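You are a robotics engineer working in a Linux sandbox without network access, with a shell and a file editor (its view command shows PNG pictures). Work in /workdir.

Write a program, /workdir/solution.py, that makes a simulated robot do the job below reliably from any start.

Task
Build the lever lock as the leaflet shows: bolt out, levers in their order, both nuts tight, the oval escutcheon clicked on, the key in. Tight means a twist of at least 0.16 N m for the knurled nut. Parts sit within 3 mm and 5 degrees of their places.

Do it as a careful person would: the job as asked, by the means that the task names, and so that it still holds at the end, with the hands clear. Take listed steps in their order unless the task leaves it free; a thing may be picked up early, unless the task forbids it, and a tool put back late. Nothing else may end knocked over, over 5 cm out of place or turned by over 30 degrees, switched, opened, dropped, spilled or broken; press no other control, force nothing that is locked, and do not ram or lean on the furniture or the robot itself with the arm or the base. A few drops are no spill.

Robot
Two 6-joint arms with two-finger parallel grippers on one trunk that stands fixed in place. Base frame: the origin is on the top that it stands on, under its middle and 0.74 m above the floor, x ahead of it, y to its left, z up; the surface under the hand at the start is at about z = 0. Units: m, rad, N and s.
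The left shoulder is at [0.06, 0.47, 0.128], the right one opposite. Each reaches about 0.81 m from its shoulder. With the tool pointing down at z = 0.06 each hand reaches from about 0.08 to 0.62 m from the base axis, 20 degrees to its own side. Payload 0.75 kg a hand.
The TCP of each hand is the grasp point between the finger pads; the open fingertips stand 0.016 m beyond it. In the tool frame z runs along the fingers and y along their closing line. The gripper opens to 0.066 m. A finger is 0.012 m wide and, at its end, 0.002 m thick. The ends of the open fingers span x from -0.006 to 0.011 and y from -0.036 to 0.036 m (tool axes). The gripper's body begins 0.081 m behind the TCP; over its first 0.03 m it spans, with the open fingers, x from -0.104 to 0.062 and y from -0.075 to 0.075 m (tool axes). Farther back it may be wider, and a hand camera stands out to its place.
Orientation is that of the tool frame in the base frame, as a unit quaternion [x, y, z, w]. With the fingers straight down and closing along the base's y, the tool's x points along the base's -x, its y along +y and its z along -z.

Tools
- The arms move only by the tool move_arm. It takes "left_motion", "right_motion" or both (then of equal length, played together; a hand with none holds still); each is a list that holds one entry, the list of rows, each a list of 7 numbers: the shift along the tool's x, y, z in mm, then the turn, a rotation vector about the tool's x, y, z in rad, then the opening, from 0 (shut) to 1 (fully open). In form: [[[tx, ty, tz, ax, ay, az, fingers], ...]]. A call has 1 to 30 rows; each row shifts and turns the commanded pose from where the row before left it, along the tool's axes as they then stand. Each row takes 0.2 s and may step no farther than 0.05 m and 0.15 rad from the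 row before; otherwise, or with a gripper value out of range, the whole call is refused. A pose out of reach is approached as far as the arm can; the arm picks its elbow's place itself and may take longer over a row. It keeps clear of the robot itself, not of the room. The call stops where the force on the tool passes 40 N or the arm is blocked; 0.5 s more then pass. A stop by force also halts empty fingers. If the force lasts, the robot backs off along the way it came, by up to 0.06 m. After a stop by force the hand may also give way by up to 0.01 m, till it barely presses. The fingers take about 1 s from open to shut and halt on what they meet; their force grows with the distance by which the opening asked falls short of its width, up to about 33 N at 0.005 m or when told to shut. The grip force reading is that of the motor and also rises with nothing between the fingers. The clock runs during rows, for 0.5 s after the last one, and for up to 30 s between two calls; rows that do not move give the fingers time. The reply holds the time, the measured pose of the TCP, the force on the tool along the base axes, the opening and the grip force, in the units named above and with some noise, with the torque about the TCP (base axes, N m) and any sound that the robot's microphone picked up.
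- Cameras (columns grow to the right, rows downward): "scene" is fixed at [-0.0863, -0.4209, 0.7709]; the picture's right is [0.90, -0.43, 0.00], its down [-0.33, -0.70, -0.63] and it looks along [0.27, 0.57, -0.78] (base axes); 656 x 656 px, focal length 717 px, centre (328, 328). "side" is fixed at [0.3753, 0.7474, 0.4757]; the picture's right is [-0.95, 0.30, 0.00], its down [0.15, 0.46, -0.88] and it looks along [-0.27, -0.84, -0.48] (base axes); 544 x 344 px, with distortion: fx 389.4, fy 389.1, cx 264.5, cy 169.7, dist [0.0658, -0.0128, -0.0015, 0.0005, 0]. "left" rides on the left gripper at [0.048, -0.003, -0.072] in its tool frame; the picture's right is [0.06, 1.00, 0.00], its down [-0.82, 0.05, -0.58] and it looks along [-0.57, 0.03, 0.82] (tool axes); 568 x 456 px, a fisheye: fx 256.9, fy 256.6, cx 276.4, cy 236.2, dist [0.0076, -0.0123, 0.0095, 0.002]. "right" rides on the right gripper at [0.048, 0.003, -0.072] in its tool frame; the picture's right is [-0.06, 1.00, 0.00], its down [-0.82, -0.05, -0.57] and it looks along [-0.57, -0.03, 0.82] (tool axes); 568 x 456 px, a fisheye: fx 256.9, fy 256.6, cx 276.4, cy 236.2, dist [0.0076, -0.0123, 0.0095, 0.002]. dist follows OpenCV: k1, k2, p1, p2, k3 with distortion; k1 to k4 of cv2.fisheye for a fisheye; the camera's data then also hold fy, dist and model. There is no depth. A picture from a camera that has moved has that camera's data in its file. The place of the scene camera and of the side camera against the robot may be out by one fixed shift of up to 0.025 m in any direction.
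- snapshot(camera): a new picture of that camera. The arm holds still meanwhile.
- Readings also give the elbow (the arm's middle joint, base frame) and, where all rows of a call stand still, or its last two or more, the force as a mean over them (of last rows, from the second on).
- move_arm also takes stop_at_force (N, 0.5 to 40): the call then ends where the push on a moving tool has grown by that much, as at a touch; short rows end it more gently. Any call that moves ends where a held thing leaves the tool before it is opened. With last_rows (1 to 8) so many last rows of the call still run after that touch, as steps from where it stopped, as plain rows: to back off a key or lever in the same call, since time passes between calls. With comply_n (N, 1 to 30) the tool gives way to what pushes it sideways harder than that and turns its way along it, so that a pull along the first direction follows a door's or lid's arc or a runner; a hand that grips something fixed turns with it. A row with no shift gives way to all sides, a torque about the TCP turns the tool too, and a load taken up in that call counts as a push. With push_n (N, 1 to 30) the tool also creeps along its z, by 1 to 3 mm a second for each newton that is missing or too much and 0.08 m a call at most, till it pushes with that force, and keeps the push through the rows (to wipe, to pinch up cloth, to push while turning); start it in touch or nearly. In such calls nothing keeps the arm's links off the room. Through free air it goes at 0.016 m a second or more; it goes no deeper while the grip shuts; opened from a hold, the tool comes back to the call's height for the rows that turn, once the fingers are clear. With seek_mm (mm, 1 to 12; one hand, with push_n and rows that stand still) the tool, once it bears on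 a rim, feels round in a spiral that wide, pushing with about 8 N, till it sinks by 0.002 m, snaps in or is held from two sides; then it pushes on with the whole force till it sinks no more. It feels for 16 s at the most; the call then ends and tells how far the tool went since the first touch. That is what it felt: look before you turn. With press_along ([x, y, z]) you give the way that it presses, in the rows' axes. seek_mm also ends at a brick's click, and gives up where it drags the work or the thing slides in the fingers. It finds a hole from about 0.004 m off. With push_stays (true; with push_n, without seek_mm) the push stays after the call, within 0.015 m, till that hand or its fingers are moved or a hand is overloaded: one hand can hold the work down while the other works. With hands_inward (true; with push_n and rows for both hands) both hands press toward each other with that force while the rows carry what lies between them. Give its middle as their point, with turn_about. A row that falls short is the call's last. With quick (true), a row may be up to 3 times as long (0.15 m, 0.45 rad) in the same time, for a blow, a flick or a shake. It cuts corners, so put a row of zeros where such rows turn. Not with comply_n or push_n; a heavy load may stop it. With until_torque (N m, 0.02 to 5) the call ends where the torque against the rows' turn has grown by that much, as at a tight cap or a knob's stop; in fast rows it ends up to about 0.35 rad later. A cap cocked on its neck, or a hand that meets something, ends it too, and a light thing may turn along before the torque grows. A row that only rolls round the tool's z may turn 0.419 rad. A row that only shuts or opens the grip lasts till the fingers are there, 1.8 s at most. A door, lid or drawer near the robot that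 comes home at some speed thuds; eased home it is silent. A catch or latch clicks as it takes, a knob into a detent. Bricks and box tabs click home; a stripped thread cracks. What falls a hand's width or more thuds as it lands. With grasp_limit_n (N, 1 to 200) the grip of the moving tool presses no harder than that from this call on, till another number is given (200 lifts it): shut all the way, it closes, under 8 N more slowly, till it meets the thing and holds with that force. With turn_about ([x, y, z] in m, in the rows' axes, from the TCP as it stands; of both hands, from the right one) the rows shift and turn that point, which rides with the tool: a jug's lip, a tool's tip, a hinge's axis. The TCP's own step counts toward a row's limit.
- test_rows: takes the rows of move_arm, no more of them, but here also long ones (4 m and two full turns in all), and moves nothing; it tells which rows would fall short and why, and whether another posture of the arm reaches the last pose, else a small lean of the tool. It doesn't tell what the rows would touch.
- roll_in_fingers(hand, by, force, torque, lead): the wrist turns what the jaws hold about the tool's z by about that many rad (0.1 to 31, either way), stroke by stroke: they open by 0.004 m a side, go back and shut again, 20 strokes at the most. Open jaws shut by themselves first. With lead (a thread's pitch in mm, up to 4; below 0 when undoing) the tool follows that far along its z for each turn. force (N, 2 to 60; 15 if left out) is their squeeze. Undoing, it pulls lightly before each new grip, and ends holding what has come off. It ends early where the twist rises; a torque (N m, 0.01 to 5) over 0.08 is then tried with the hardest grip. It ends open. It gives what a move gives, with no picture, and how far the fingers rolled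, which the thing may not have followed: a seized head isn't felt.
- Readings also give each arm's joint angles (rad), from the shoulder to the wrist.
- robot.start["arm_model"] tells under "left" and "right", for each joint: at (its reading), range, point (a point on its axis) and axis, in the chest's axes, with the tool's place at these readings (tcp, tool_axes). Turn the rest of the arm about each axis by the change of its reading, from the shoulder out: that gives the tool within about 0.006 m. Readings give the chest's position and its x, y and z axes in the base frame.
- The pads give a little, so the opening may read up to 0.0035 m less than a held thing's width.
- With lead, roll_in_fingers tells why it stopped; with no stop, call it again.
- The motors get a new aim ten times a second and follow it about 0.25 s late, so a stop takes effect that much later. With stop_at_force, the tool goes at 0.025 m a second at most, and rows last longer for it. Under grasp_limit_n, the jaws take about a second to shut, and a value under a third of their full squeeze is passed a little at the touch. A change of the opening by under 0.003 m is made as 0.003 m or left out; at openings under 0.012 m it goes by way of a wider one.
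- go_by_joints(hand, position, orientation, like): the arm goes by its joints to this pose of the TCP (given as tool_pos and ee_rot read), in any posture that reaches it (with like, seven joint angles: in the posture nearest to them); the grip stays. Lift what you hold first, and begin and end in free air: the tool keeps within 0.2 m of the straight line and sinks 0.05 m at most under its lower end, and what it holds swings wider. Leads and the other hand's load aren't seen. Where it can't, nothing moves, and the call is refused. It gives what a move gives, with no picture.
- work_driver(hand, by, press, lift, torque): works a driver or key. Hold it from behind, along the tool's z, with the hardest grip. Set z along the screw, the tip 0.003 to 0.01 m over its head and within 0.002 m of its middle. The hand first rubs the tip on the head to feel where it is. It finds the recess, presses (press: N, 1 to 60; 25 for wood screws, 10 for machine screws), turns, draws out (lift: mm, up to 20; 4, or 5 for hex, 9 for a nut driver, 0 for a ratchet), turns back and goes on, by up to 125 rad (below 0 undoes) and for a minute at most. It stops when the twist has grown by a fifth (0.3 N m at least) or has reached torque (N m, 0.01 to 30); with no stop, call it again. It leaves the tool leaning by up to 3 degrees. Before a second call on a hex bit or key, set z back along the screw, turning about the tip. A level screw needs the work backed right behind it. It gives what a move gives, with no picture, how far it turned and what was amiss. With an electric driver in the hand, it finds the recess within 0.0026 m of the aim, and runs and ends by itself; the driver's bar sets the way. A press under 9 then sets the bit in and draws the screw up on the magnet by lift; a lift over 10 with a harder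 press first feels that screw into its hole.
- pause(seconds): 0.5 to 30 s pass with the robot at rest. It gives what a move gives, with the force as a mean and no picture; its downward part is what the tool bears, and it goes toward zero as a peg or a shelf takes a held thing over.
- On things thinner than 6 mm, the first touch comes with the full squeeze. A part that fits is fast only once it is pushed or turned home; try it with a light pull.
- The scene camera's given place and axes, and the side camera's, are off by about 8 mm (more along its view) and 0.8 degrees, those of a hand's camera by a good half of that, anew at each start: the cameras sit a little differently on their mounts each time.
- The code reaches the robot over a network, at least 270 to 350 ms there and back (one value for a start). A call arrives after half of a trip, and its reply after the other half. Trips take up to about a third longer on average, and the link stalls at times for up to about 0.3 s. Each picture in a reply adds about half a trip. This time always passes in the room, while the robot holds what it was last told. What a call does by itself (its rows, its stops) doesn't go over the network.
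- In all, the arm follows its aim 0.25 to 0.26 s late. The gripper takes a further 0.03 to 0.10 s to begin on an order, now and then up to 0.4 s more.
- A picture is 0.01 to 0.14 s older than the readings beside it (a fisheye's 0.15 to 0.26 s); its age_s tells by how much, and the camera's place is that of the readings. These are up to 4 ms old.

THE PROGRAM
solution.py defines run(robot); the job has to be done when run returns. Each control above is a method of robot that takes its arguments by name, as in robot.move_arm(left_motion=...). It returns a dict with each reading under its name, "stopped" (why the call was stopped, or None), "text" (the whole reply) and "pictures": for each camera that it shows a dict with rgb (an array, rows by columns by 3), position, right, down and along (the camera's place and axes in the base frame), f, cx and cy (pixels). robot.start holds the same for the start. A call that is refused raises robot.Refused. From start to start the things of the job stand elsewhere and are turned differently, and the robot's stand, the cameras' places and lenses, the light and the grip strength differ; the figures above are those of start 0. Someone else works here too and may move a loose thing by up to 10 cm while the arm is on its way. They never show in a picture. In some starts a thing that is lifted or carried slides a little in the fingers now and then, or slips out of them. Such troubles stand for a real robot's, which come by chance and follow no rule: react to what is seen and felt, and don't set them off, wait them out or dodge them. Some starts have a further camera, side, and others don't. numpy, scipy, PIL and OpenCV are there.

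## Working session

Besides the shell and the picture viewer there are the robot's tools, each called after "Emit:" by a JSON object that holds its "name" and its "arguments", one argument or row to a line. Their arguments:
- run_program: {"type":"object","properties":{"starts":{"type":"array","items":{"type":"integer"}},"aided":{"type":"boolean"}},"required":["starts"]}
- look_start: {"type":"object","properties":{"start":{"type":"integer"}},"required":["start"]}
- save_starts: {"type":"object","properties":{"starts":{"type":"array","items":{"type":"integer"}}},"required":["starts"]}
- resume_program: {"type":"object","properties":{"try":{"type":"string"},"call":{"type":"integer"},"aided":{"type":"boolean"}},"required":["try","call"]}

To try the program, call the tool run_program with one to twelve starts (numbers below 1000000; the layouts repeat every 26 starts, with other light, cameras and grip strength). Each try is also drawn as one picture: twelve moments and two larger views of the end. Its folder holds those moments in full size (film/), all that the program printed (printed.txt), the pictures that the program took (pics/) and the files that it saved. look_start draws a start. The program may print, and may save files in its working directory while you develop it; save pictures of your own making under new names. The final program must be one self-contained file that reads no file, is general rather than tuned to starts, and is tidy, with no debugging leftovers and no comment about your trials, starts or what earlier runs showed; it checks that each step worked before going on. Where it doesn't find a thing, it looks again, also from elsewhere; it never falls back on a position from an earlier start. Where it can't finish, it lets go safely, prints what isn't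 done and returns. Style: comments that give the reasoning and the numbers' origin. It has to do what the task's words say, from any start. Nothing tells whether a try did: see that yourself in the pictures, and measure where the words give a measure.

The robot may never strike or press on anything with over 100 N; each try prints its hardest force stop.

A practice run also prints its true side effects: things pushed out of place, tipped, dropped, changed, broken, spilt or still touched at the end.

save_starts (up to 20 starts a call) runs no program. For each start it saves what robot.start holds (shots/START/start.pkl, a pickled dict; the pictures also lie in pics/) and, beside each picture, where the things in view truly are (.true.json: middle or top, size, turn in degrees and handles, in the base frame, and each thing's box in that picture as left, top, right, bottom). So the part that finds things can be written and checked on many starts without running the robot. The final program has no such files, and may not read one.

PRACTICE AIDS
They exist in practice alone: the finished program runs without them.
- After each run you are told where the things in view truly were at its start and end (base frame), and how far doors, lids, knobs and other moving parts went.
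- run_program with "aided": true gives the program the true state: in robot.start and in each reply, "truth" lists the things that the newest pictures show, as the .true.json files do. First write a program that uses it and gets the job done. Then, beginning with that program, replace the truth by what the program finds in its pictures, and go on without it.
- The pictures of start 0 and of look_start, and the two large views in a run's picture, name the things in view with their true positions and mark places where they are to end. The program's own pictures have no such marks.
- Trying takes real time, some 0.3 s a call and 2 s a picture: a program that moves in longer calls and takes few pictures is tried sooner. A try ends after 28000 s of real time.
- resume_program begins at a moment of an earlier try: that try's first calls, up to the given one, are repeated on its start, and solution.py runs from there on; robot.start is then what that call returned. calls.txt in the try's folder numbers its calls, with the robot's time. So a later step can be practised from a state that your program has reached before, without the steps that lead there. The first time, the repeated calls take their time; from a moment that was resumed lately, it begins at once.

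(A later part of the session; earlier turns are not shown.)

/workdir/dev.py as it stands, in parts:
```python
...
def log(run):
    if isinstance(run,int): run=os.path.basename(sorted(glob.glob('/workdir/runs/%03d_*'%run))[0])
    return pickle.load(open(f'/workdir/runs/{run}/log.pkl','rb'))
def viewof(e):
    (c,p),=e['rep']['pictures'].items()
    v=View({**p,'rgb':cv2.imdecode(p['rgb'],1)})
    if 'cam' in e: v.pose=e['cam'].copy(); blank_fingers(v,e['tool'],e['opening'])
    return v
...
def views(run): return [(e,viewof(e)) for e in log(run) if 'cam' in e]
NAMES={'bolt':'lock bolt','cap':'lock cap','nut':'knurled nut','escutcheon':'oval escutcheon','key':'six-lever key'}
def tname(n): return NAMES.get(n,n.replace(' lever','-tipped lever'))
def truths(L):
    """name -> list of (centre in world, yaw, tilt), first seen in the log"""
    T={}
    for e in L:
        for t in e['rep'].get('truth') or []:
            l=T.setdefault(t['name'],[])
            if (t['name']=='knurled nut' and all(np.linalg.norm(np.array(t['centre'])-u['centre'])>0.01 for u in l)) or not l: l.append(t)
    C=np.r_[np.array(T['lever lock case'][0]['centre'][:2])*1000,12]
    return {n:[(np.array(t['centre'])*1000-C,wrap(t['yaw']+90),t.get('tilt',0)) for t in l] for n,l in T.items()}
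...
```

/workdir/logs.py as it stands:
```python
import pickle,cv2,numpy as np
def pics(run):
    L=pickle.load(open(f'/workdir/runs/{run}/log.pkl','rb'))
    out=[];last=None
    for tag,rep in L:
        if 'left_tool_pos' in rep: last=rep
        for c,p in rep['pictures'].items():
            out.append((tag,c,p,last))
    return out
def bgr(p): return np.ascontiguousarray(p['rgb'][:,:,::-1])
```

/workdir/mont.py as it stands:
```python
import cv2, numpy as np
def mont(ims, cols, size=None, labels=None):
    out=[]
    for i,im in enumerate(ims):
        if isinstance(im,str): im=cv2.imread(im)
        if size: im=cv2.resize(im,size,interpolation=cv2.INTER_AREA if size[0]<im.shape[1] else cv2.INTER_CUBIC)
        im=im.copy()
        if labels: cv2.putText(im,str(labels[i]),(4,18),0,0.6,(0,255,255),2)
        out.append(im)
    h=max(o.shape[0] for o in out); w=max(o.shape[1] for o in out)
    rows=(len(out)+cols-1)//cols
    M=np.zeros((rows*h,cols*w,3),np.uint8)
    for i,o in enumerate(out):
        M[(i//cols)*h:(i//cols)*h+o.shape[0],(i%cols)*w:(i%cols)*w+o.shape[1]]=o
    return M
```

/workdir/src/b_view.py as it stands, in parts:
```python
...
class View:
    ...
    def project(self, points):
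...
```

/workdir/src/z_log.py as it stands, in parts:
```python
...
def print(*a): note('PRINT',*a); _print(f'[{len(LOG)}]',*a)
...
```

```bash
cd /workdir && grep -n "HEARD" runs/*/notes.txt | cut -c1-200 | head -20; cat runs/012_start9/notes.txt | cut -c1-200 | grep -v "^\[[0-9]*\] *world" | tail -150
```

```text
[75] take 8.409730136336549 [   0.    108.15   24.   -127.28  127.28    0.  ] 42
[76] move 147.2 miss [-0.57 -1.03  1.53] 0.35deg F [-1.0, 1.1, -1.1] open 42.2
[77]   bolt 0.85 n172 d [ 0.49 -0.68  2.82 -0.95 -0.07  0.03] seat [  72.49 -150.33   -1.18   -0.95   -0.07    0.03] | err [ 0.4 -0.5  2. ] yaw 0.0 tilt 1.0/0
[78] move 34.8 miss [-0.49 -1.7   2.04] 0.35deg F [1.3, -0.4, -0.6] open 42.2
[79] move 2.7 miss [-0.06  0.48 -2.93] 0.28deg F [0.7, -2.3, 0.3] open 42.2
[80] move 3.0 miss [ 0.07  1.6  -1.27] 0.27deg F [0.5, -1.2, -0.5] open 42.2
[81] move 2.0 miss [-0.49 -0.92  0.65] 0.31deg F [-0.8, 0.0, -0.2] open 42.2
[82] move 1.2 miss [-0.95  0.    0.04] 0.33deg F [-0.5, -1.7, -0.6] open 42.2
[83] move 10.1 miss [-0.64  0.   -0.1 ] 0.16deg F [-0.5, 0.4, -0.5] open 42.2
[84] move 0.6 miss [ 0.93 -1.05  1.43] 0.26deg F [0.6, 0.0, -0.2] open 42.2
[85] move 2.0 miss [-1.44  1.96 -1.01] 0.62deg F [-2.8, 1.8, -0.1] open 42.2
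[86] move 2.6 miss [ 0.67 -1.27  0.22] 0.42deg F [0.1, 0.6, 0.7] open 42.2
[87] move 1.5 miss [-0.25  1.3   0.04] 0.40deg F [-1.0, 2.2, -0.6] open 42.2
[88] grip 0 -> 25.4 33.3
[89] move 19.9 miss [ 0.07  1.   -7.61] 0.67deg F [2.7, -4.1, -1.6] open 25.4
[90]   bolt 0.77 n142 d [-0.18 -0.36  0.45  0.06  0.45  0.03] seat [  72.57 -149.28    9.99   -0.41    0.84    0.26] | err [0.5 1.5 1.6] yaw 0.3 tilt 0.9/0
[91] move 168.2 miss [0.9  0.98 1.99] 0.57deg F [0.4, -2.1, -3.1] open 25.4
[92]   bolt 0.69 n142 d [ 0.   -0.11  0.68 -0.12  0.21  0.02] seat [-1.06 -0.43 42.6  -0.82 -0.04 -0.17] | err [ 0.1 -0.6  2.9] yaw -0.2 tilt 0.8/1
[93] move 8.1 miss [-0.17 -0.37  2.39] 0.59deg F [0.9, -0.5, -2.2] open 25.4
[94] move 2.4 miss [-1.73  0.55  0.52] 0.35deg F [-0.9, 1.0, -3.1] open 25.4
[95] move 1.9 miss [-0.2   0.53  0.1 ] 0.25deg F [0.7, -1.0, -1.7] open 25.4
[96] move 0.6 miss [-0.04 -0.4  -1.31] 0.13deg F [0.6, 0.2, -2.6] open 25.4
[97] move 1.4 miss [ 0.56 -0.22 -0.29] 0.33deg F [0.3, -0.5, -2.2] open 25.4
[98]   bolt 0.71 n141 d [ 0.06 -0.18  0.46 -0.19 -0.01  0.06] seat [ 0.94  0.1  33.29 -0.24 -0.13  0.35] | err [-0.4 -0.2  4.1] yaw 0.4 tilt 0.3/1
[99] move 0.3 miss [0.06 0.32 0.32] 0.12deg F [-0.3, -0.2, -1.1] open 25.4
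[100] move 0.5 miss [0.28 0.63 0.52] 0.05deg F [-0.1, -0.3, -2.4] open 25.4
[101] move 0.9 miss [0.59 0.3  0.34] 0.12deg F [0.2, -0.2, -1.3] open 25.4
[102] move 0.7 miss [-0.42 -0.59  0.23] 0.12deg F [-0.1, -0.9, -2.7] open 25.4
[103] move 0.8 miss [-0.32 -0.59  0.33] 0.11deg F [0.2, 0.4, -1.9] open 25.4
[104]   bolt 0.73 n142 d [-0.08  0.06 -0.33  0.1   0.03 -0.06] seat [-0.28 -0.87 33.23  0.03 -0.06 -0.12] | err [-0.2 -0.2  3.3] yaw -0.1 tilt 0.1/1
[105] move 0.9 miss [ 0.22  0.03 -0.33] 0.13deg F [0.2, -0.3, -1.7] open 25.4
[106] move 0.4 miss [ 1.8  -0.56  0.43] 0.41deg F [0.4, -1.8, -1.8] open 25.4
[107] move 1.9 miss [-1.12  0.77 -0.73] 0.15deg F [0.2, 0.7, -1.6] open 25.4
[108] move 1.5 miss [-1.29  0.81 -0.14] 0.35deg F [0.0, 0.7, -2.0] open 25.4
[109] move 1.5 miss [-0.01 -1.07  0.27] 0.17deg F [0.6, 0.6, -1.6] open 25.4
[110]   bolt 0.72 n143 d [ 0.01  0.05 -0.26  0.23  0.06  0.02] seat [ 0.03 -1.08 33.24  0.04 -0.03  0.05] | err [-0.  -0.4  3.3] yaw 0.0 tilt 0.1/1
[111] move 6.4 miss [ 0.57 -0.89  0.9 ] 0.34deg F [0.9, -0.2, -1.3] open 25.4
[112]   bolt 0.73 n142 d [ 0.01 -0.01  0.07 -0.08 -0.03  0.  ] seat [ 0.3  -1.   28.57 -0.42 -0.16 -0.09] | err [ 0.3 -0.3  3.2] yaw -0.1 tilt 0.4/1
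[113] move 7.6 miss [-1.13 -1.51  0.73] 0.23deg F [-0.5, -0.1, -1.9] open 25.4
[114]   bolt 0.73 n143 d [ 0.01  0.04 -0.18  0.12 -0.07 -0.01] seat [-0.36 -1.54 20.96  0.   -0.11  0.25] | err [0.4 0.1 3. ] yaw 0.2 tilt 0.1/1
[115] move 7.7 miss [-0.5   0.58  0.54] 0.24deg F [0.1, 0.8, -2.6] open 25.4
[116]   bolt 0.73 n143 d [ 0.05 -0.01 -0.02  0.04  0.02  0.04] seat [-0.31  0.22 14.71 -0.25 -0.05  0.09] | err [-0.4 -0.1  3.5] yaw 0.1 tilt 0.3/1
[117] move 7.5 miss [-0.55 -0.1   0.39] 0.39deg F [-1.4, 0.0, -1.9] open 25.4
[118]   bolt 0.68 n142 d [-0.04 -0.14  0.55 -0.31  0.18  0.01] seat [-0.26 -0.34  8.1  -0.64  0.12  0.17] | err [-0.4 -0.6  3.5] yaw 0.2 tilt 0.6/1
[119] move 6.9 miss [ 0.26 -0.76  2.35] 0.63deg F [0.0, -0.2, -2.5] open 25.4
[120]   bolt 0.71 n138 d [-0.07 -0.16  0.84 -0.64 -0.1  -0.05] seat [ 0.48 -1.07  4.41 -1.26 -0.24  0.12] | err [ 0.3 -0.2  3.3] yaw 0.1 tilt 1.3/1
[121] grip 29 -> 29.4 0.1
[122] move 35.0 miss [-1.19  0.15  0.42] 0.42deg F [-0.7, 0.5, -2.0] open 29.4
[123]   bolt 0.80 n172 d [ 0.35 -0.76  2.05 -1.03 -0.24 -0.07] seat [ 0.35 -0.76  2.05 -1.03 -0.24 -0.07] | err [0.4 0.1 2.1] yaw -0.1 tilt 1.1/0
[123] ===== red lever
[123] take 8.156342506866654 [  -2.5    59.15   14.2  -127.28  127.28    0.  ] 49.0
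[124] move 113.8 miss [ 1.5  -2.29  0.91] 0.86deg F [1.4, 0.0, 0.3] open 49.5
[125]   red lever 0.95 n199 d [ 0.49 -0.75  0.3  -0.33  0.06  0.06] seat [ 47.99 153.25   3.6   -0.33   0.06   0.06] | err [ 0.5 -0.7  0.2] yaw 0.1 tilt 0.3/0
[126] move 35.6 miss [ 0.15 -0.36  0.44] 0.15deg F [0.4, 0.0, 0.1] open 49.5
[127] move 10.4 miss [-0.2   0.49  0.11] 0.20deg F [-0.4, 0.9, -0.2] open 49.5
[128] move 0.5 miss [ 0.23  0.01 -0.39] 0.18deg F [-0.2, -0.4, 0.3] open 49.5
[129] grip 0 -> 31.7 33.0
[130] move 20.5 miss [-2.41  0.64 -0.36] 0.39deg F [-1.3, 0.3, -0.4] open 31.7
[131]   red lever 0.87 n181 d [-0.08 -0.49  0.23  0.28 -0.71 -0.51] seat [ 44.92 154.05  23.78   0.01  -0.05  -0.39] | err [ 0.6 -0.9  0.5] yaw -0.4 tilt 0.1/1
[132] move 161.0 miss [ 2.3   0.96 -1.49] 0.49deg F [-0.1, 0.4, -0.5] open 31.7
[133]   red lever 0.84 n181 d [ 0.01  0.06 -0.02 -0.08  0.56  0.01] seat [ 2.18  0.16 33.83  0.11  0.13 -0.25] | err [-0.2 -0.8  1.6] yaw -0.2 tilt 0.2/1
[134] move 4.2 miss [ 2.97 -0.27  1.33] 0.40deg F [0.3, -0.1, -0.1] open 31.7
[135] move 3.3 miss [-1.22  1.76 -1.53] 0.36deg F [-0.1, 0.2, -0.1] open 31.7
[136] move 2.6 miss [ 0.66 -1.02  0.9 ] 0.27deg F [0.6, -1.7, 0.1] open 31.7
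[137] move 1.5 miss [ 0.18  1.3  -0.89] 0.47deg F [-0.6, -0.1, -0.7] open 31.7
[138] move 1.6 miss [-1.04 -1.58 -0.03] 0.11deg F [0.0, 0.2, 0.0] open 31.7
[139]   red lever 0.78 n181 d [-0.   -0.06  0.02  0.55 -0.18 -0.02] seat [-0.97 -1.74 30.57  0.38 -0.21  0.09] | err [-0.5 -0.7  1.4] yaw 0.1 tilt 0.4/0
[140] move 2.2 miss [-0.25  0.04 -1.3 ] 0.21deg F [0.9, -0.1, 0.0] open 31.7
[141] move 1.3 miss [ 1.07 -0.6  -0.99] 0.19deg F [2.3, -1.5, -1.0] open 31.7
[142] move 1.6 miss [-0.02  1.08 -0.33] 0.22deg F [-0.3, -0.4, -1.0] open 31.7
[143] move 1.1 miss [-0.39 -0.25  0.08] 0.13deg F [0.9, -1.7, 0.0] open 31.7
[144] move 0.5 miss [-0.93  0.2   0.45] 0.23deg F [0.2, -0.4, -0.9] open 31.7
[145]   red lever 0.79 n181 d [ 0.04  0.04 -0.1  -0.33  0.4   0.06] seat [-0.81  0.3  30.8  -0.27  0.57  0.19] | err [-0.4 -0.7  1.4] yaw 0.2 tilt 0.6/1
[146] move 0.9 miss [ 0.06 -0.41  0.29] 0.34deg F [0.2, -0.6, -1.4] open 31.7
[147] move 0.5 miss [ 0.54  1.61 -0.1 ] 0.27deg F [0.5, -0.8, -0.2] open 31.7
[148] move 1.7 miss [-0.13 -0.61  0.7 ] 0.06deg F [0.5, -0.4, -1.0] open 31.7
[149] move 0.9 miss [-0.27 -0.83  0.11] 0.24deg F [-0.1, -1.4, -0.5] open 31.7
[150] move 0.9 miss [-0.51  0.33  0.17] 0.16deg F [0.2, 0.8, -1.5] open 31.7
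[151]   red lever 0.80 n181 d [ 0.01 -0.   -0.06  0.07 -0.21 -0.  ] seat [-0.4   0.34 30.57  0.07 -0.15  0.11] | err [ 0.  -0.7  1.3] yaw 0.1 tilt 0.2/0
[152] move 6.2 miss [0.54 0.18 0.52] 0.14deg F [1.0, -0.8, -0.2] open 31.7
[153]   red lever 0.83 n181 d [ 0.04 -0.01 -0.01 -0.18  0.22  0.05] seat [ 0.59  0.22 25.05 -0.1   0.21 -0.01] | err [ 0.1 -0.8  0.7] yaw -0.0 tilt 0.2/1
[154] move 6.8 miss [0.52 0.13 1.61] 0.26deg F [-1.1, 0.1, -0.1] open 31.7
[155]   red lever 0.81 n181 d [0.03 0.03 0.01 0.01 0.06 0.07] seat [ 0.41  0.19 19.88 -0.18 -0.04 -0.07] | err [-0.1 -0.8  1.5] yaw -0.1 tilt 0.2/0
[156] move 7.7 miss [ 0.36 -0.03  0.45] 0.22deg F [-0.5, 0.1, 1.0] open 31.7
[157]   red lever 0.81 n178 d [ 0.    0.01 -0.01  0.03  0.16 -0.01] seat [ 0.46 -0.16 12.17  0.05  0.17  0.16] | err [-0.1 -0.2  0.9] yaw 0.2 tilt 0.2/0
[158] move 6.5 miss [ 0.42 -0.07  1.21] 0.05deg F [-0.4, -0.7, 0.3] open 31.7
[159]   red lever 0.81 n177 d [-0.03  0.05 -0.03 -0.19 -0.26 -0.06] seat [ 0.42 -0.07  7.11 -0.21 -0.31 -0.07] | err [-0.1 -0.1  0.7] yaw -0.1 tilt 0.4/0
[160] grip 36.0 -> 35.6 0.0
[161] move 35.0 miss [-0.69  0.55 -0.27] 0.35deg F [0.2, -1.1, -1.2] open 35.6
[162]   red lever 0.81 n196 d [ 0.11 -0.19  0.77 -0.71  0.1  -0.16] seat [ 0.11 -0.19  0.77 -0.71  0.1  -0.16] | err [-0.3 -0.2  1.1] yaw -0.2 tilt 0.7/0
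[162] ===== white lever
[162] take 7.611165951612343 [   0.4    59.15   14.2  -127.28  127.28    0.  ] 43.2
[163] move 183.6 miss [ 1.76 -1.28  0.69] 1.29deg F [0.0, -0.3, 0.9] open 42.9
[164]   white lever 0.92 n190 d [ 1.91  1.63 -0.46 -0.47 -0.56 -0.2 ] seat [-100.49  155.63    0.44   -0.47   -0.56   -0.2 ] | err [ 2.   1.6 -0.7] yaw -0.2 tilt 0.7/0
[165] move 36.4 miss [-1.86  1.62  0.18] 0.57deg F [0.1, 1.2, 0.0] open 42.9
[166] move 2.5 miss [-0.49  0.33 -0.69] 0.28deg F [0.5, -0.7, -1.7] open 42.9
[167] move 0.9 miss [0.43 0.07 1.04] 0.27deg F [-0.5, 0.0, -0.2] open 42.9
[168] move 1.1 miss [-0.12 -0.06 -0.21] 0.17deg F [-1.2, 0.8, 1.1] open 42.9
[169] move 9.8 miss [ 0.2  -0.91 -0.04] 0.21deg F [-0.3, 0.5, 0.2] open 42.9
[170] move 0.9 miss [ 0.63 -0.71  0.83] 0.31deg F [1.1, -0.8, -0.3] open 42.9
[171] move 1.3 miss [-0.43  1.62 -1.32] 0.47deg F [1.5, 0.3, -0.2] open 42.9
[172] move 2.1 miss [-0.02 -0.65  0.09] 0.26deg F [0.3, 0.5, -0.6] open 42.9
[173] move 0.7 miss [-0.18 -0.33  0.18] 0.12deg F [0.5, -0.1, 1.2] open 42.9
[174] grip 0 -> 25.7 33.3
[175] move 19.8 miss [-0.22  0.24  1.24] 0.44deg F [-0.4, 0.2, 0.0] open 25.7
[176]   white lever 0.85 n172 d [-0.96 -0.29  0.17 -0.07 -1.19 -0.76] seat [-101.17  155.91   21.76   -0.64   -1.82   -0.45] | err [ 1.4  1.9 -0.4] yaw -0.4 tilt 1.9/0
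[177] move 186.4 miss [-0.19  1.46 -1.47] 0.55deg F [-1.8, 1.3, -0.9] open 25.7
[178]   white lever 0.81 n171 d [ 0.03  0.03  0.05  0.08 -0.65  0.04] seat [-0.26  1.12 31.44  0.29 -0.42  0.07] | err [ 0.1 -0.9  1.7] yaw 0.1 tilt 0.5/2
[179] move 3.8 miss [-0.48 -0.44 -2.81] 0.44deg F [-0.3, -0.1, -1.3] open 25.7
[180] move 2.9 miss [-0.46  0.77 -2.6 ] 0.65deg F [0.3, -1.4, -0.8] open 25.7
[181] move 2.7 miss [ 0.59 -0.34 -0.52] 0.15deg F [-0.5, -0.2, -0.7] open 25.7
[182] move 0.9 miss [ 0.21  0.38 -0.02] 0.17deg F [0.1, 0.9, -1.2] open 25.7
[183] move 0.4 miss [-0.21 -0.08  0.43] 0.11deg F [-0.3, 1.7, -0.8] open 25.7
[184]   white lever 0.78 n172 d [0.04 0.   0.03 0.03 0.13 0.04] seat [-0.15 -0.12 28.94 -0.15  0.11  0.08] | err [ 0.2 -0.1  1. ] yaw 0.1 tilt 0.2/3
[185] move 6.7 miss [-0.23 -0.44  1.82] 0.36deg F [-0.9, 1.4, -0.5] open 25.7
[186]   white lever 0.77 n171 d [ 0.    0.01  0.   -0.16  0.47  0.08] seat [ 0.01 -0.27 24.22 -0.51  0.44  0.22] | err [-0.7 -0.3  1.1] yaw 0.2 tilt 0.7/2
[187] move 7.9 miss [ 0.24 -0.39  2.32] 0.22deg F [-0.3, 1.6, -0.3] open 25.7
[188]   white lever 0.81 n168 d [ 0.21  0.06  4.94 -4.77  0.18  0.18] seat [ 0.48 -0.59 23.12 -5.01  0.26  0.25] | err [-0.2 -0.6  0.9] yaw 0.2 tilt 5.0/5
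[189] grip 30.2 -> 30.0 0.2
[190] move 35.0 miss [ 0.23 -1.68  0.13] 0.37deg F [-0.3, -0.4, -0.6] open 30.0
[191]   white lever 0.61 n186 d [ 0.14  0.08  0.74 -0.23 -0.26 -0.08] seat [ 0.14  0.08  0.74 -0.23 -0.26 -0.08] | err [-0.4 -0.9  0.7] yaw -0.1 tilt 0.4/0
[191] ===== blue lever
[191] take 7.585822315686206 [  -1.05   59.15   14.2  -127.28  127.28    0.  ] 46.1
[192] move 263.6 miss [-1.36 -3.03  0.74] 1.03deg F [0.2, 0.0, -0.6] open 45.9
[193]   blue lever 0.95 n194 d [ 2.39  0.92 -0.74 -0.03 -0.36 -0.  ] seat [-25.56 259.92  -2.24  -0.03  -0.36  -0.  ] | err [ 2.4  0.9 -0.8] yaw -0.0 tilt 0.4/0
[194] move 37.0 miss [-0.4   0.84 -0.56] 0.38deg F [0.4, 0.0, -0.5] open 45.9
[195] move 1.1 miss [0.42 0.56 0.47] 0.23deg F [0.0, 1.0, -0.5] open 45.9
[196] move 10.5 miss [ 0.    0.34 -0.08] 0.20deg F [-0.5, 0.6, -0.6] open 45.9
[197] grip 0 -> 28.7 32.8
[198] move 20.3 miss [-1.08 -0.99 -0.59] 0.17deg F [0.8, 0.0, -1.2] open 28.7
[199]   blue lever 0.90 n177 d [ 0.13 -0.83  0.47 -0.16 -0.24 -0.47] seat [-27.44 258.24  17.9   -0.15  -0.4   -0.52] | err [ 2.7  0.3 -0.7] yaw 0.5 tilt 0.4/0
[200] move 260.0 miss [ 0.13  1.91 -2.71] 0.87deg F [0.9, 0.9, -0.1] open 28.7
[201]   blue lever 0.77 n177 d [ 0.01  0.06 -0.1   0.14 -0.42 -0.03] seat [-0.08  1.27 27.48  0.77 -0.37 -0.1 ] | err [-0.1 -0.7  1.3] yaw -0.1 tilt 0.9/1
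[202] move 2.8 miss [1.27 0.81 0.21] 0.37deg F [-1.4, 0.3, 0.0] open 28.7
[203] move 1.5 miss [ 0.61  0.07 -0.36] 0.05deg F [-0.3, -0.5, 0.1] open 28.7
[204] move 0.7 miss [ 0.52  0.17 -0.36] 0.04deg F [-0.7, 1.0, 0.1] open 28.7
[205] move 0.7 miss [ 0.5  -0.13 -0.26] 0.07deg F [0.7, -0.2, 0.1] open 28.7
[206] move 0.6 miss [ 0.22  0.18 -0.27] 0.04deg F [1.0, 0.3, -0.4] open 28.7
[207]   blue lever 0.77 n177 d [ 0.   -0.01  0.07 -0.1  -0.14  0.03] seat [-0.01  0.2  25.31 -0.13 -0.07  0.06] | err [-0.1 -0.8  1.7] yaw 0.1 tilt 0.1/1
[208] move 5.5 miss [-0.97 -0.5   0.08] 0.06deg F [-0.5, 1.9, -0.4] open 28.7
[209]   blue lever 0.84 n177 d [ 0.16 -0.03  0.84 -0.51  0.29  0.16] seat [-0.86 -0.35 20.55 -0.48  0.35  0.2 ] | err [ 0.  -0.3  1.8] yaw 0.2 tilt 0.6/1
[210] move 5.8 miss [-0.56  0.11  0.06] 0.23deg F [-0.4, 0.4, -0.3] open 28.7
[211]   blue lever 0.83 n174 d [ 0.06  0.02 -0.05 -0.11 -0.09  0.1 ] seat [ 0.28 -0.18 14.33  0.01 -0.14  0.1 ] | err [ 0.2 -0.2  0.8] yaw 0.1 tilt 0.1/1
[212] move 5.4 miss [ 0.18 -0.01  1.32] 0.17deg F [0.8, -0.1, -1.0] open 28.7
[213]   blue lever 0.79 n174 d [-0.06  0.04 -0.1  -0.02  0.16 -0.14] seat [-0.5   0.28  9.77  0.14  0.18 -0.26] | err [-0.4 -0.7  1.3] yaw -0.3 tilt 0.2/1
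[214] move 6.4 miss [-0.3   0.28  1.44] 0.06deg F [-0.1, 1.2, -0.4] open 28.7
[215]   blue lever 0.75 n173 d [ 0.06  0.01 -0.17  0.12  0.21  0.05] seat [-0.24  0.47  4.57  0.19  0.26  0.12] | err [-0.3 -0.5  1.2] yaw 0.1 tilt 0.3/1
[216] grip 33.1 -> 32.7 0.1
[217] move 35.0 miss [-0.48  1.31 -2.77] 0.68deg F [1.0, -0.9, 0.6] open 32.7
[218]   blue lever 0.71 n190 d [-0.1   0.42  0.78 -0.41  0.09 -0.2 ] seat [-0.1   0.42  0.78 -0.41  0.09 -0.2 ] | err [-0.1 -0.6  1.1] yaw -0.2 tilt 0.4/0
```

```bash
cd /workdir && grep -c -i "push_n\|roll_in" runs/0{09,10,11,12}*/calls.txt; grep -i "push_n\|roll_in" runs/0{09,10,11,12}*/calls.txt | cut -c1-160 | head; ls runs/010_start0 runs/011_start9
```

```text
runs/009_start0/calls.txt:0
runs/009_start13/calls.txt:0
runs/010_start0/calls.txt:0
runs/011_start9/calls.txt:0
runs/012_start9/calls.txt:0
runs/010_start0:
calls.txt
film
film.png
log.pkl
pics
printed.txt
solution.py

runs/011_start9:
calls.txt
film
film.png
log.pkl
notes.txt
pics
printed.txt
solution.py
```

```bash
cd /workdir && grep -l -i "roll_in" runs/*/calls.txt; grep -l -i "push_n" runs/*/solution.py | head -5; head -5 runs/011_start9/calls.txt | cut -c1-200; grep -n "=====\|rolled\|push\|HEARD\|snap\|heard" runs/011_start9/notes.txt | cut -c1-200
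```

```text
runs/015_start11/calls.txt
runs/015_start12/calls.txt
runs/015_start9/calls.txt
runs/017_start13/calls.txt
runs/015_start11/solution.py
runs/015_start12/solution.py
runs/015_start9/solution.py
runs/016_start1/solution.py
runs/016_start2/solution.py
1 6.9 s move_arm
2 8.0 s move_arm
3 8.5 s snapshot
4 13.9 s move_arm
5 14.3 s snapshot
14:[21] ===== spring comb
```

```bash
cd /workdir && for s in 9 11 12; do echo "## $s"; grep -n -B2 -A2 "rolled\|push\|HEARD\|snap\|heard" runs/015_start$s/notes.txt | grep -v "world\|^--\|move" | cut -c1-180; done
```

```text
## 9
## 11
## 12
```

```bash
cd /workdir && cat > t.py <<'E'
from dev import *
for s in (9,11,12):
    L=log(f'015_start{s}'); print('##',s)
    T=None
    for n,e in enumerate(L):
        r=e['rep']
        if e['kind']=='roll_in_fingers' or 'push_n' in e['args']:
            print(n+1,e['kind'],e['args'].get('push_n'),r['left_tool_pos'],r.get('fingers rolled'),r.get('strokes'),r.get('stopped'),r.get('heard'),r.get('left_mean force'))
        if e['kind']=='snapshot' and e['tag'] in('nut','escutcheon'):
            for t in r['truth']:
                if t['name']==tname(e['tag']) and t['centre'][2]>0.04 and abs(t['centre'][0]-.25)<0.08 and abs(t['centre'][1]-.11)<.08: print('   ',n+1,e['tag'],t['centre'],t['yaw'],t['tilt'],end=';')
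            print()
E
python3 t.py | grep -v '^$' | cut -c1-200 | head -120
```

```text
## 9
    97 nut [0.301, 0.178, 0.065] -80.0 2;
    103 nut [0.301, 0.178, 0.058] -80.0 2;
    105 nut [0.3, 0.177, 0.055] -80.0 1;
    108 nut [0.301, 0.179, 0.051] -80.0 0;
109 roll_in_fingers None [0.2998, 0.1828, 0.0665] 3.142 2 None None [0.42, -0.84, -0.7]
    110 nut [0.301, 0.179, 0.049] 100.0 0;
111 roll_in_fingers None [0.2999, 0.1844, 0.0651] 6.283 3 None None [0.31, -0.54, -1.03]
    112 nut [0.301, 0.18, 0.048] 101.0 0;
113 roll_in_fingers None [0.2993, 0.182, 0.0653] 6.283 3 None None [-0.12, -0.16, -0.09]
    114 nut [0.302, 0.18, 0.047] 103.0 0;
115 roll_in_fingers None [0.2998, 0.1818, 0.064] 12.008 5 None None [-1.55, 1.01, -0.14]
    116 nut [0.302, 0.179, 0.046] 137.0 0;
117 roll_in_fingers None [0.2996, 0.1763, 0.06] 11.711 8 the twist at the wrist rose to the torque asked for None [0.42, -0.56, 0.18]
    118 nut [0.302, 0.179, 0.044] -164.0 0;
    121 nut [0.302, 0.179, 0.044] -164.0 0;
167 move_arm 6 [0.2472, 0.1369, 0.0698] None None None None [-0.55, 1.86, 7.32]
168 move_arm 12 [0.2473, 0.1365, 0.0696] None None None None [-1.08, 2.65, 12.15]
169 move_arm 18 [0.2472, 0.1367, 0.0691] None None None snap [-2.04, 5.54, 18.22]
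170 move_arm 24 [0.2474, 0.1365, 0.0691] None None None None [-3.07, 7.62, 24.47]
## 11
    77 nut [0.252, 0.129, 0.064] 66.0 2;
    83 nut [0.252, 0.129, 0.057] 66.0 2;
    85 nut [0.252, 0.129, 0.053] 66.0 2;
86 roll_in_fingers None [0.2521, 0.1326, 0.0656] 3.142 2 None None [-0.99, 1.5, -0.74]
    87 nut [0.252, 0.129, 0.049] -118.0 0;
88 roll_in_fingers None [0.2533, 0.1316, 0.065] 6.283 3 None None [-0.63, 0.93, -0.34]
    89 nut [0.252, 0.128, 0.048] -120.0 0;
90 roll_in_fingers None [0.252, 0.132, 0.0629] 6.283 3 None None [-0.4, 0.37, -0.5]
    91 nut [0.252, 0.13, 0.047] -122.0 0;
92 roll_in_fingers None [0.2514, 0.1318, 0.061] 12.008 5 None None [-0.39, 0.27, -0.55]
    93 nut [0.251, 0.13, 0.046] -89.0 0;
94 roll_in_fingers None [0.2518, 0.132, 0.0568] 11.362 7 the twist at the wrist rose to the torque asked for None [-0.18, 0.32, -0.05]
    95 nut [0.253, 0.13, 0.044] -21.0 0;
    98 nut [0.253, 0.13, 0.044] -21.0 0;
150 move_arm 6 [0.1992, 0.0876, 0.0668] None None None None [-0.31, 0.61, 6.69]
151 move_arm 12 [0.1992, 0.0875, 0.0666] None None None None [-0.57, 1.9, 12.3]
152 move_arm 18 [0.1992, 0.0873, 0.0666] None None None None [-1.83, 4.97, 17.92]
153 move_arm 24 [0.1994, 0.0872, 0.0667] None None None None [-2.98, 7.42, 23.98]
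## 12
    110 nut [0.303, 0.178, 0.063] 55.0 1;
    116 nut [0.302, 0.178, 0.056] 54.0 1;
    118 nut [0.301, 0.179, 0.052] 55.0 1;
119 roll_in_fingers None [0.298, 0.1674, 0.0696] 3.142 2 None None [0.53, -0.59, 0.68]
    120 nut [0.303, 0.179, 0.049] -127.0 0;
121 roll_in_fingers None [0.2974, 0.1716, 0.0671] 6.283 3 None None [-1.37, 1.55, -0.92]
    122 nut [0.302, 0.18, 0.048] -125.0 0;
123 roll_in_fingers None [0.2985, 0.1704, 0.0681] 6.283 3 None None [-0.38, 0.51, 0.01]
    124 nut [0.302, 0.179, 0.047] -124.0 0;
125 roll_in_fingers None [0.2979, 0.1729, 0.0642] 12.008 7 None None [-0.35, -0.26, -1.05]
    126 nut [0.302, 0.18, 0.046] -136.0 0;
127 roll_in_fingers None [0.2963, 0.1709, 0.0627] 11.38 8 the twist at the wrist rose to the torque asked for None [-0.39, 1.06, -0.26]
    128 nut [0.301, 0.179, 0.044] -30.0 0;
    131 nut [0.301, 0.179, 0.044] -30.0 0;
185 move_arm 6 [0.2421, 0.1265, 0.0696] None None None None [-0.86, 1.11, 7.82]
186 move_arm 12 [0.2421, 0.1262, 0.0691] None None None None [-1.9, 2.7, 11.93]
187 move_arm 18 [0.2421, 0.1264, 0.0686] None None None snap [-3.02, 5.26, 18.14]
188 move_arm 24 [0.2422, 0.126, 0.0686] None None None None [-4.54, 7.65, 24.26]
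```

```bash
cd /workdir && cat > t.py <<'E'
from dev import *
ims=[]
for s in (9,11,12):
    L=log(f'015_start{s}'); print('##',s)
    for n,e in enumerate(L):
        r=e['rep']
        if 'push_n' in e['args']: print('push',end=' ')
        if e['kind']=='snapshot':
            for t in r['truth']:
                if t['name']=='oval escutcheon' and t['centre'][2]>0.04 and t['centre'][2]<0.06 and abs(t['centre'][0]-.22)<0.05 and abs(t['centre'][1]-.11)<.08:
                    c=[u['centre'] for u in r['truth'] if u['name']=='lever lock case']
                    print('   ',n+1,t['centre'],t['yaw'],t['tilt'],c)
                    v=viewof(e); P=np.array([-16.5,7.9,38]); u=v.project(P); k=45*257/np.linalg.norm(P-v.eye); size=320
                    M=np.array([[-2*k/size,0,u[0]+k],[0,-2*k/size,u[1]+k]])
                    im=cv2.warpAffine(v.rgb.astype(np.uint8)[:,:,::-1].copy(),M,(size,size),flags=cv2.INTER_CUBIC|cv2.WARP_INVERSE_MAP)
                    cv2.putText(im,f'{s}:{n+1}',(4,18),0,.6,(0,0,255),2); ims.append(im)
cv2.imwrite('v/a.png',mont(ims[:24],6))
E
python3 t.py | grep -v '^$' | cut -c1-200 | head -60
```

```text
## 9
    136 [0.244, 0.136, 0.058] 89.0 4 [[0.261, 0.13, 0.03]]
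    141 [0.244, 0.137, 0.057] 89.0 4 [[0.261, 0.13, 0.03]]
    147 [0.245, 0.135, 0.057] 89.0 5 [[0.261, 0.13, 0.03]]
    153 [0.243, 0.136, 0.057] 89.0 6 [[0.261, 0.13, 0.03]]
    155 [0.244, 0.136, 0.056] 89.0 7 [[0.261, 0.13, 0.03]]
    159 [0.244, 0.137, 0.051] 89.0 0 [[0.261, 0.13, 0.03]]
    161 [0.244, 0.137, 0.051] 89.0 0 [[0.261, 0.13, 0.03]]
push push push push     176 [0.244, 0.137, 0.05] 89.0 0 [[0.261, 0.13, 0.03]]
    179 [0.244, 0.137, 0.05] 89.0 0 [[0.261, 0.13, 0.03]]
    182 [0.244, 0.137, 0.05] 89.0 0 [[0.261, 0.13, 0.03]]
    190 [0.244, 0.137, 0.05] 89.0 0 [[0.261, 0.13, 0.03]]
    192 [0.244, 0.137, 0.05] 89.0 0 [[0.261, 0.13, 0.03]]
    198 [0.244, 0.137, 0.05] 89.0 0 [[0.261, 0.13, 0.03]]
    204 [0.244, 0.137, 0.05] 89.0 0 [[0.261, 0.13, 0.03]]
    210 [0.244, 0.137, 0.05] 89.0 0 [[0.261, 0.13, 0.03]]
    216 [0.244, 0.137, 0.05] 89.0 0 [[0.261, 0.13, 0.03]]
    218 [0.244, 0.137, 0.05] 89.0 0 [[0.261, 0.13, 0.03]]
    220 [0.244, 0.137, 0.05] 89.0 0 [[0.261, 0.13, 0.03]]
    222 [0.244, 0.137, 0.05] 89.0 0 [[0.261, 0.13, 0.03]]
    225 [0.244, 0.137, 0.05] 89.0 0 [[0.261, 0.13, 0.03]]
    229 [0.244, 0.137, 0.05] 89.0 0 [[0.261, 0.13, 0.03]]
## 11
    123 [0.196, 0.086, 0.057] -90.0 1 [[0.212, 0.081, 0.03]]
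    129 [0.196, 0.087, 0.057] -89.0 4 [[0.212, 0.081, 0.03]]
    135 [0.195, 0.088, 0.057] -89.0 5 [[0.212, 0.081, 0.03]]
    137 [0.195, 0.089, 0.056] -89.0 5 [[0.212, 0.081, 0.03]]
    141 [0.195, 0.088, 0.051] -90.0 0 [[0.212, 0.081, 0.03]]
    144 [0.195, 0.088, 0.051] -90.0 0 [[0.212, 0.081, 0.03]]
push push push push     159 [0.195, 0.088, 0.051] -90.0 0 [[0.212, 0.08, 0.03]]
    162 [0.195, 0.088, 0.051] -90.0 0 [[0.212, 0.08, 0.03]]
    165 [0.195, 0.088, 0.051] -90.0 0 [[0.212, 0.08, 0.03]]
    173 [0.195, 0.088, 0.051] -90.0 0 [[0.212, 0.08, 0.03]]
    175 [0.195, 0.088, 0.051] -90.0 0 [[0.212, 0.08, 0.03]]
    181 [0.195, 0.088, 0.051] -90.0 0 [[0.212, 0.08, 0.03]]
    187 [0.195, 0.088, 0.051] -90.0 0 [[0.212, 0.08, 0.03]]
    193 [0.195, 0.088, 0.051] -90.0 0 [[0.212, 0.08, 0.03]]
    199 [0.195, 0.088, 0.051] -90.0 0 [[0.212, 0.08, 0.03]]
    201 [0.195, 0.087, 0.051] -91.0 0 [[0.212, 0.08, 0.03]]
    204 [0.195, 0.087, 0.051] -91.0 1 [[0.212, 0.08, 0.03]]
    207 [0.195, 0.088, 0.051] -92.0 1 [[0.212, 0.08, 0.03]]
    209 [0.195, 0.087, 0.051] -92.0 0 [[0.212, 0.08, 0.03]]
    215 [0.195, 0.087, 0.051] -92.0 0 [[0.212, 0.08, 0.03]]
    217 [0.195, 0.088, 0.051] -90.0 0 [[0.212, 0.08, 0.03]]
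    219 [0.195, 0.088, 0.051] -89.0 0 [[0.212, 0.08, 0.03]]
    221 [0.195, 0.088, 0.051] -89.0 0 [[0.212, 0.08, 0.03]]
    224 [0.195, 0.088, 0.051] -88.0 0 [[0.212, 0.08, 0.03]]
    227 [0.195, 0.088, 0.051] -88.0 0 [[0.212, 0.08, 0.03]]
    229 [0.195, 0.088, 0.051] -94.0 1 [[0.212, 0.081, 0.03]]
    235 [0.195, 0.088, 0.051] -94.0 1 [[0.212, 0.081, 0.03]]
    241 [0.195, 0.088, 0.051] -94.0 1 [[0.212, 0.081, 0.03]]
    243 [0.195, 0.088, 0.051] -90.0 0 [[0.212, 0.08, 0.03]]
    245 [0.195, 0.088, 0.051] -90.0 0 [[0.212, 0.08, 0.03]]
    248 [0.195, 0.089, 0.051] -89.0 0 [[0.212, 0.081, 0.03]]
    252 [0.195, 0.088, 0.051] -90.0 0 [[0.212, 0.081, 0.03]]
    254 [0.195, 0.088, 0.051] -90.0 0 [[0.212, 0.081, 0.03]]
    258 [0.195, 0.088, 0.051] -90.0 0 [[0.212, 0.08, 0.03]]
## 12
    152 [0.245, 0.137, 0.058] -89.0 1 [[0.261, 0.13, 0.03]]
    158 [0.245, 0.133, 0.057] -89.0 2 [[0.261, 0.13, 0.03]]
```

View /workdir/v/a.png

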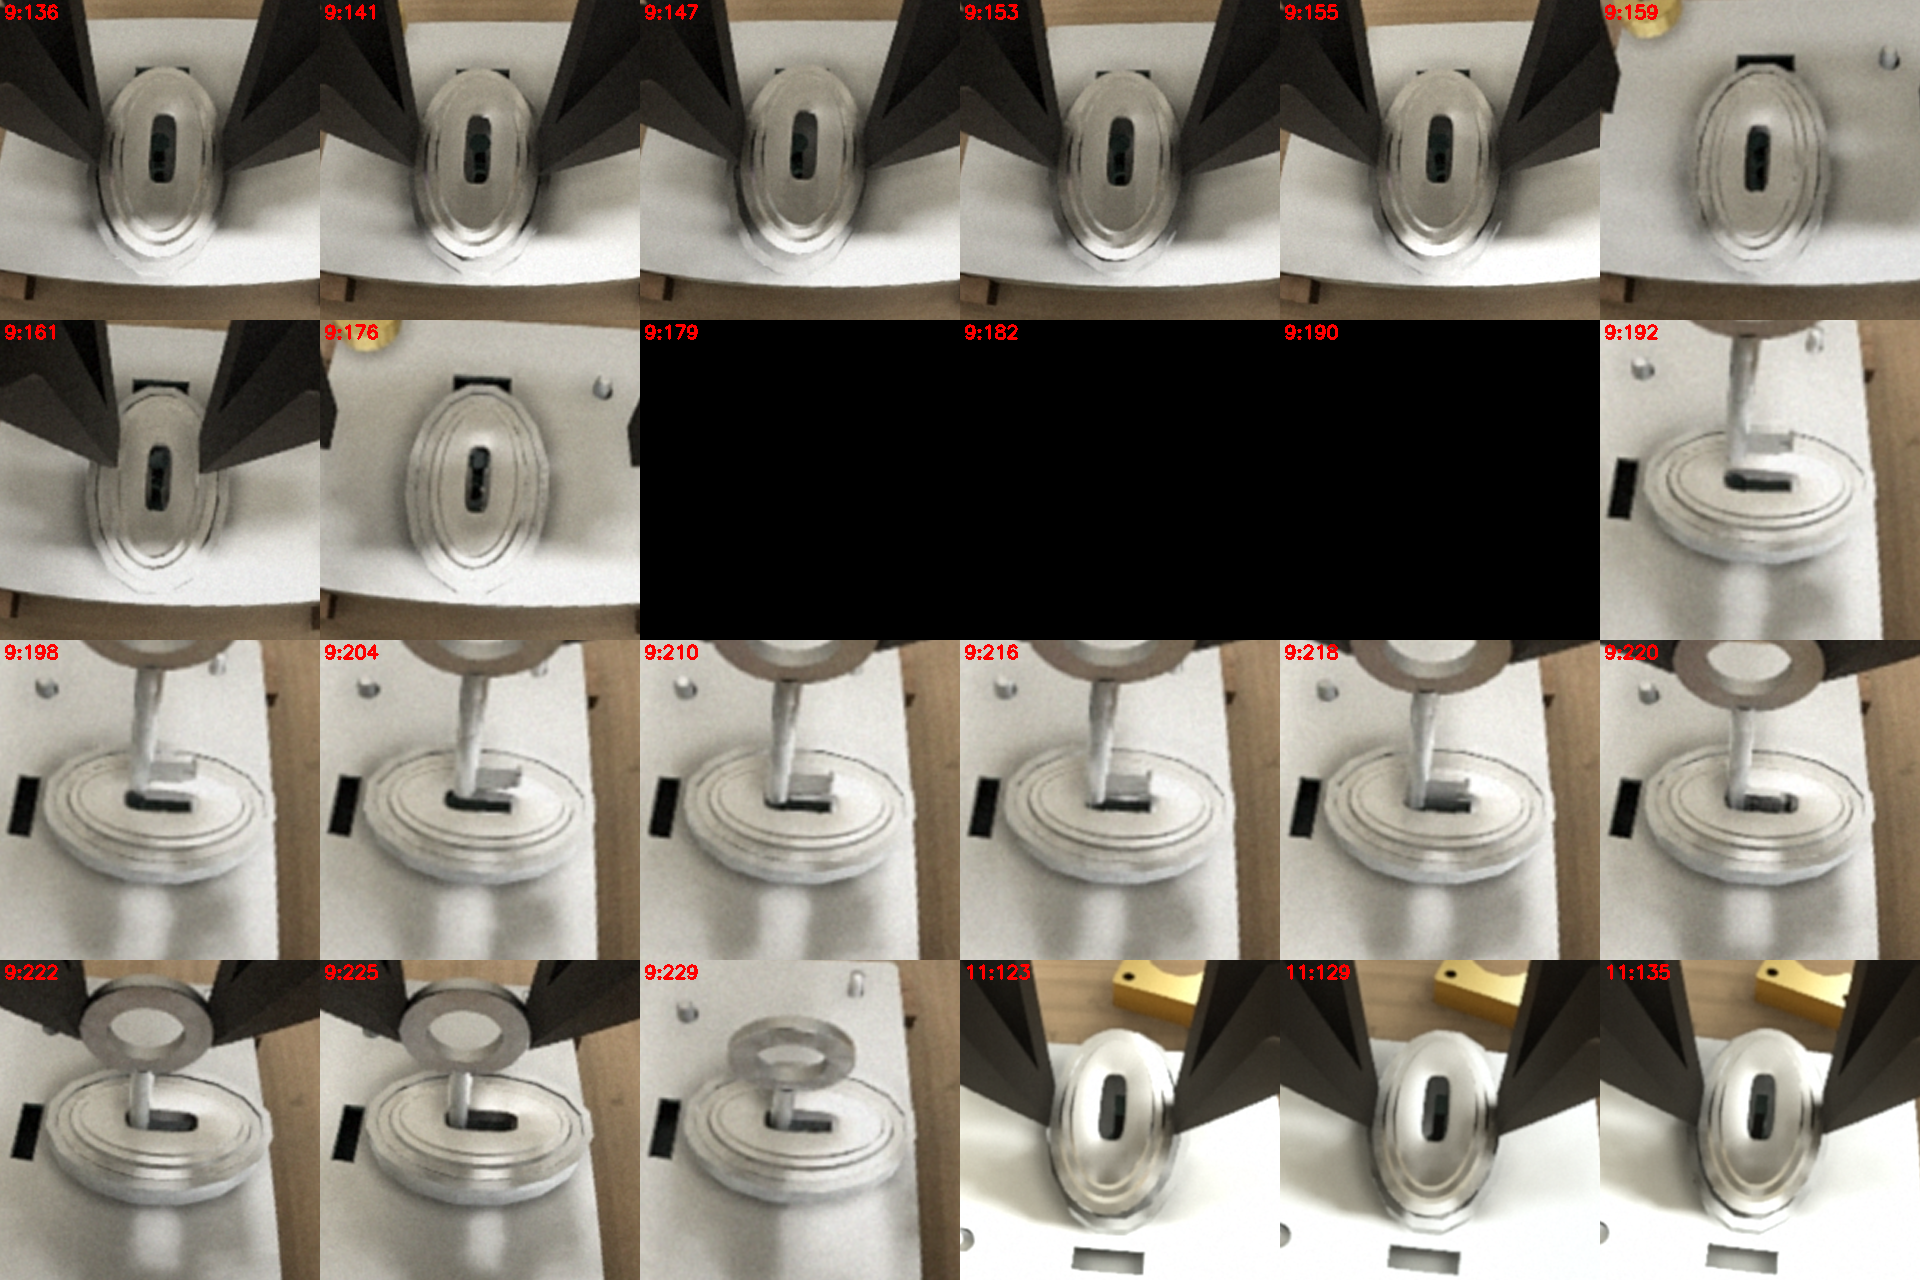

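```bash
cd /workdir && cat > t.py <<'E'
from dev import *
ims=[]
for s,ns in ((9,(159,161,176,192)),(11,(141,144,159,175)),(12,None)):
    L=log(f'015_start{s}'); print('##',s)
    if ns is None:
        ns=[n+1 for n,e in enumerate(L) if e['kind']=='snapshot' and 170<n<205][:4]; 
    for n in ns:
        e=L[n-1]
        print(n,[(t['centre'],t['yaw'],t['tilt']) for t in e['rep']['truth'] if t['name'] in('oval escutcheon','lock cap')])
        v=viewof(e); P=np.array([-16.5,7.9,38]); u=v.project(P); k=38*257/np.linalg.norm(P-v.eye); size=480
        M=np.array([[-2*k/size,0,u[0]+k],[0,-2*k/size,u[1]+k]])
        im=cv2.warpAffine(v.rgb.astype(np.uint8)[:,:,::-1].copy(),M,(size,size),flags=cv2.INTER_CUBIC|cv2.WARP_INVERSE_MAP)
        cv2.putText(im,f'{s}:{n}',(4,18),0,.6,(0,0,255),2); ims.append(im)
cv2.imwrite('v/a.png',mont(ims[:24],4))
E
python3 t.py | grep -v '^$' | cut -c1-200 | head -60
```

```text
## 9
159 [([0.261, 0.129, 0.042], -90.0, 0), ([0.244, 0.137, 0.051], 89.0, 0)]
161 [([0.261, 0.129, 0.042], -90.0, 0), ([0.244, 0.137, 0.051], 89.0, 0)]
176 [([0.261, 0.129, 0.042], -90.0, 0), ([0.244, 0.137, 0.05], 89.0, 0)]
192 [([0.261, 0.129, 0.042], -90.0, 0), ([0.244, 0.137, 0.05], 89.0, 0)]
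## 11
141 [([0.211, 0.08, 0.042], -90.0, 0), ([0.195, 0.088, 0.051], -90.0, 0)]
144 [([0.211, 0.08, 0.042], -90.0, 0), ([0.195, 0.088, 0.051], -90.0, 0)]
159 [([0.211, 0.08, 0.042], -90.0, 0), ([0.195, 0.088, 0.051], -90.0, 0)]
175 [([0.211, 0.08, 0.042], -90.0, 0), ([0.195, 0.088, 0.051], -90.0, 0)]
## 12
172 [([0.26, 0.129, 0.042], -90.0, 0), ([0.243, 0.136, 0.056], -88.0, 4)]
175 [([0.261, 0.129, 0.042], -90.0, 0), ([0.244, 0.135, 0.056], -88.0, 4)]
179 [([0.26, 0.13, 0.042], -90.0, 0), ([0.244, 0.138, 0.051], -89.0, 0)]
182 [([0.26, 0.13, 0.042], -90.0, 0), ([0.244, 0.138, 0.051], -89.0, 0)]
```

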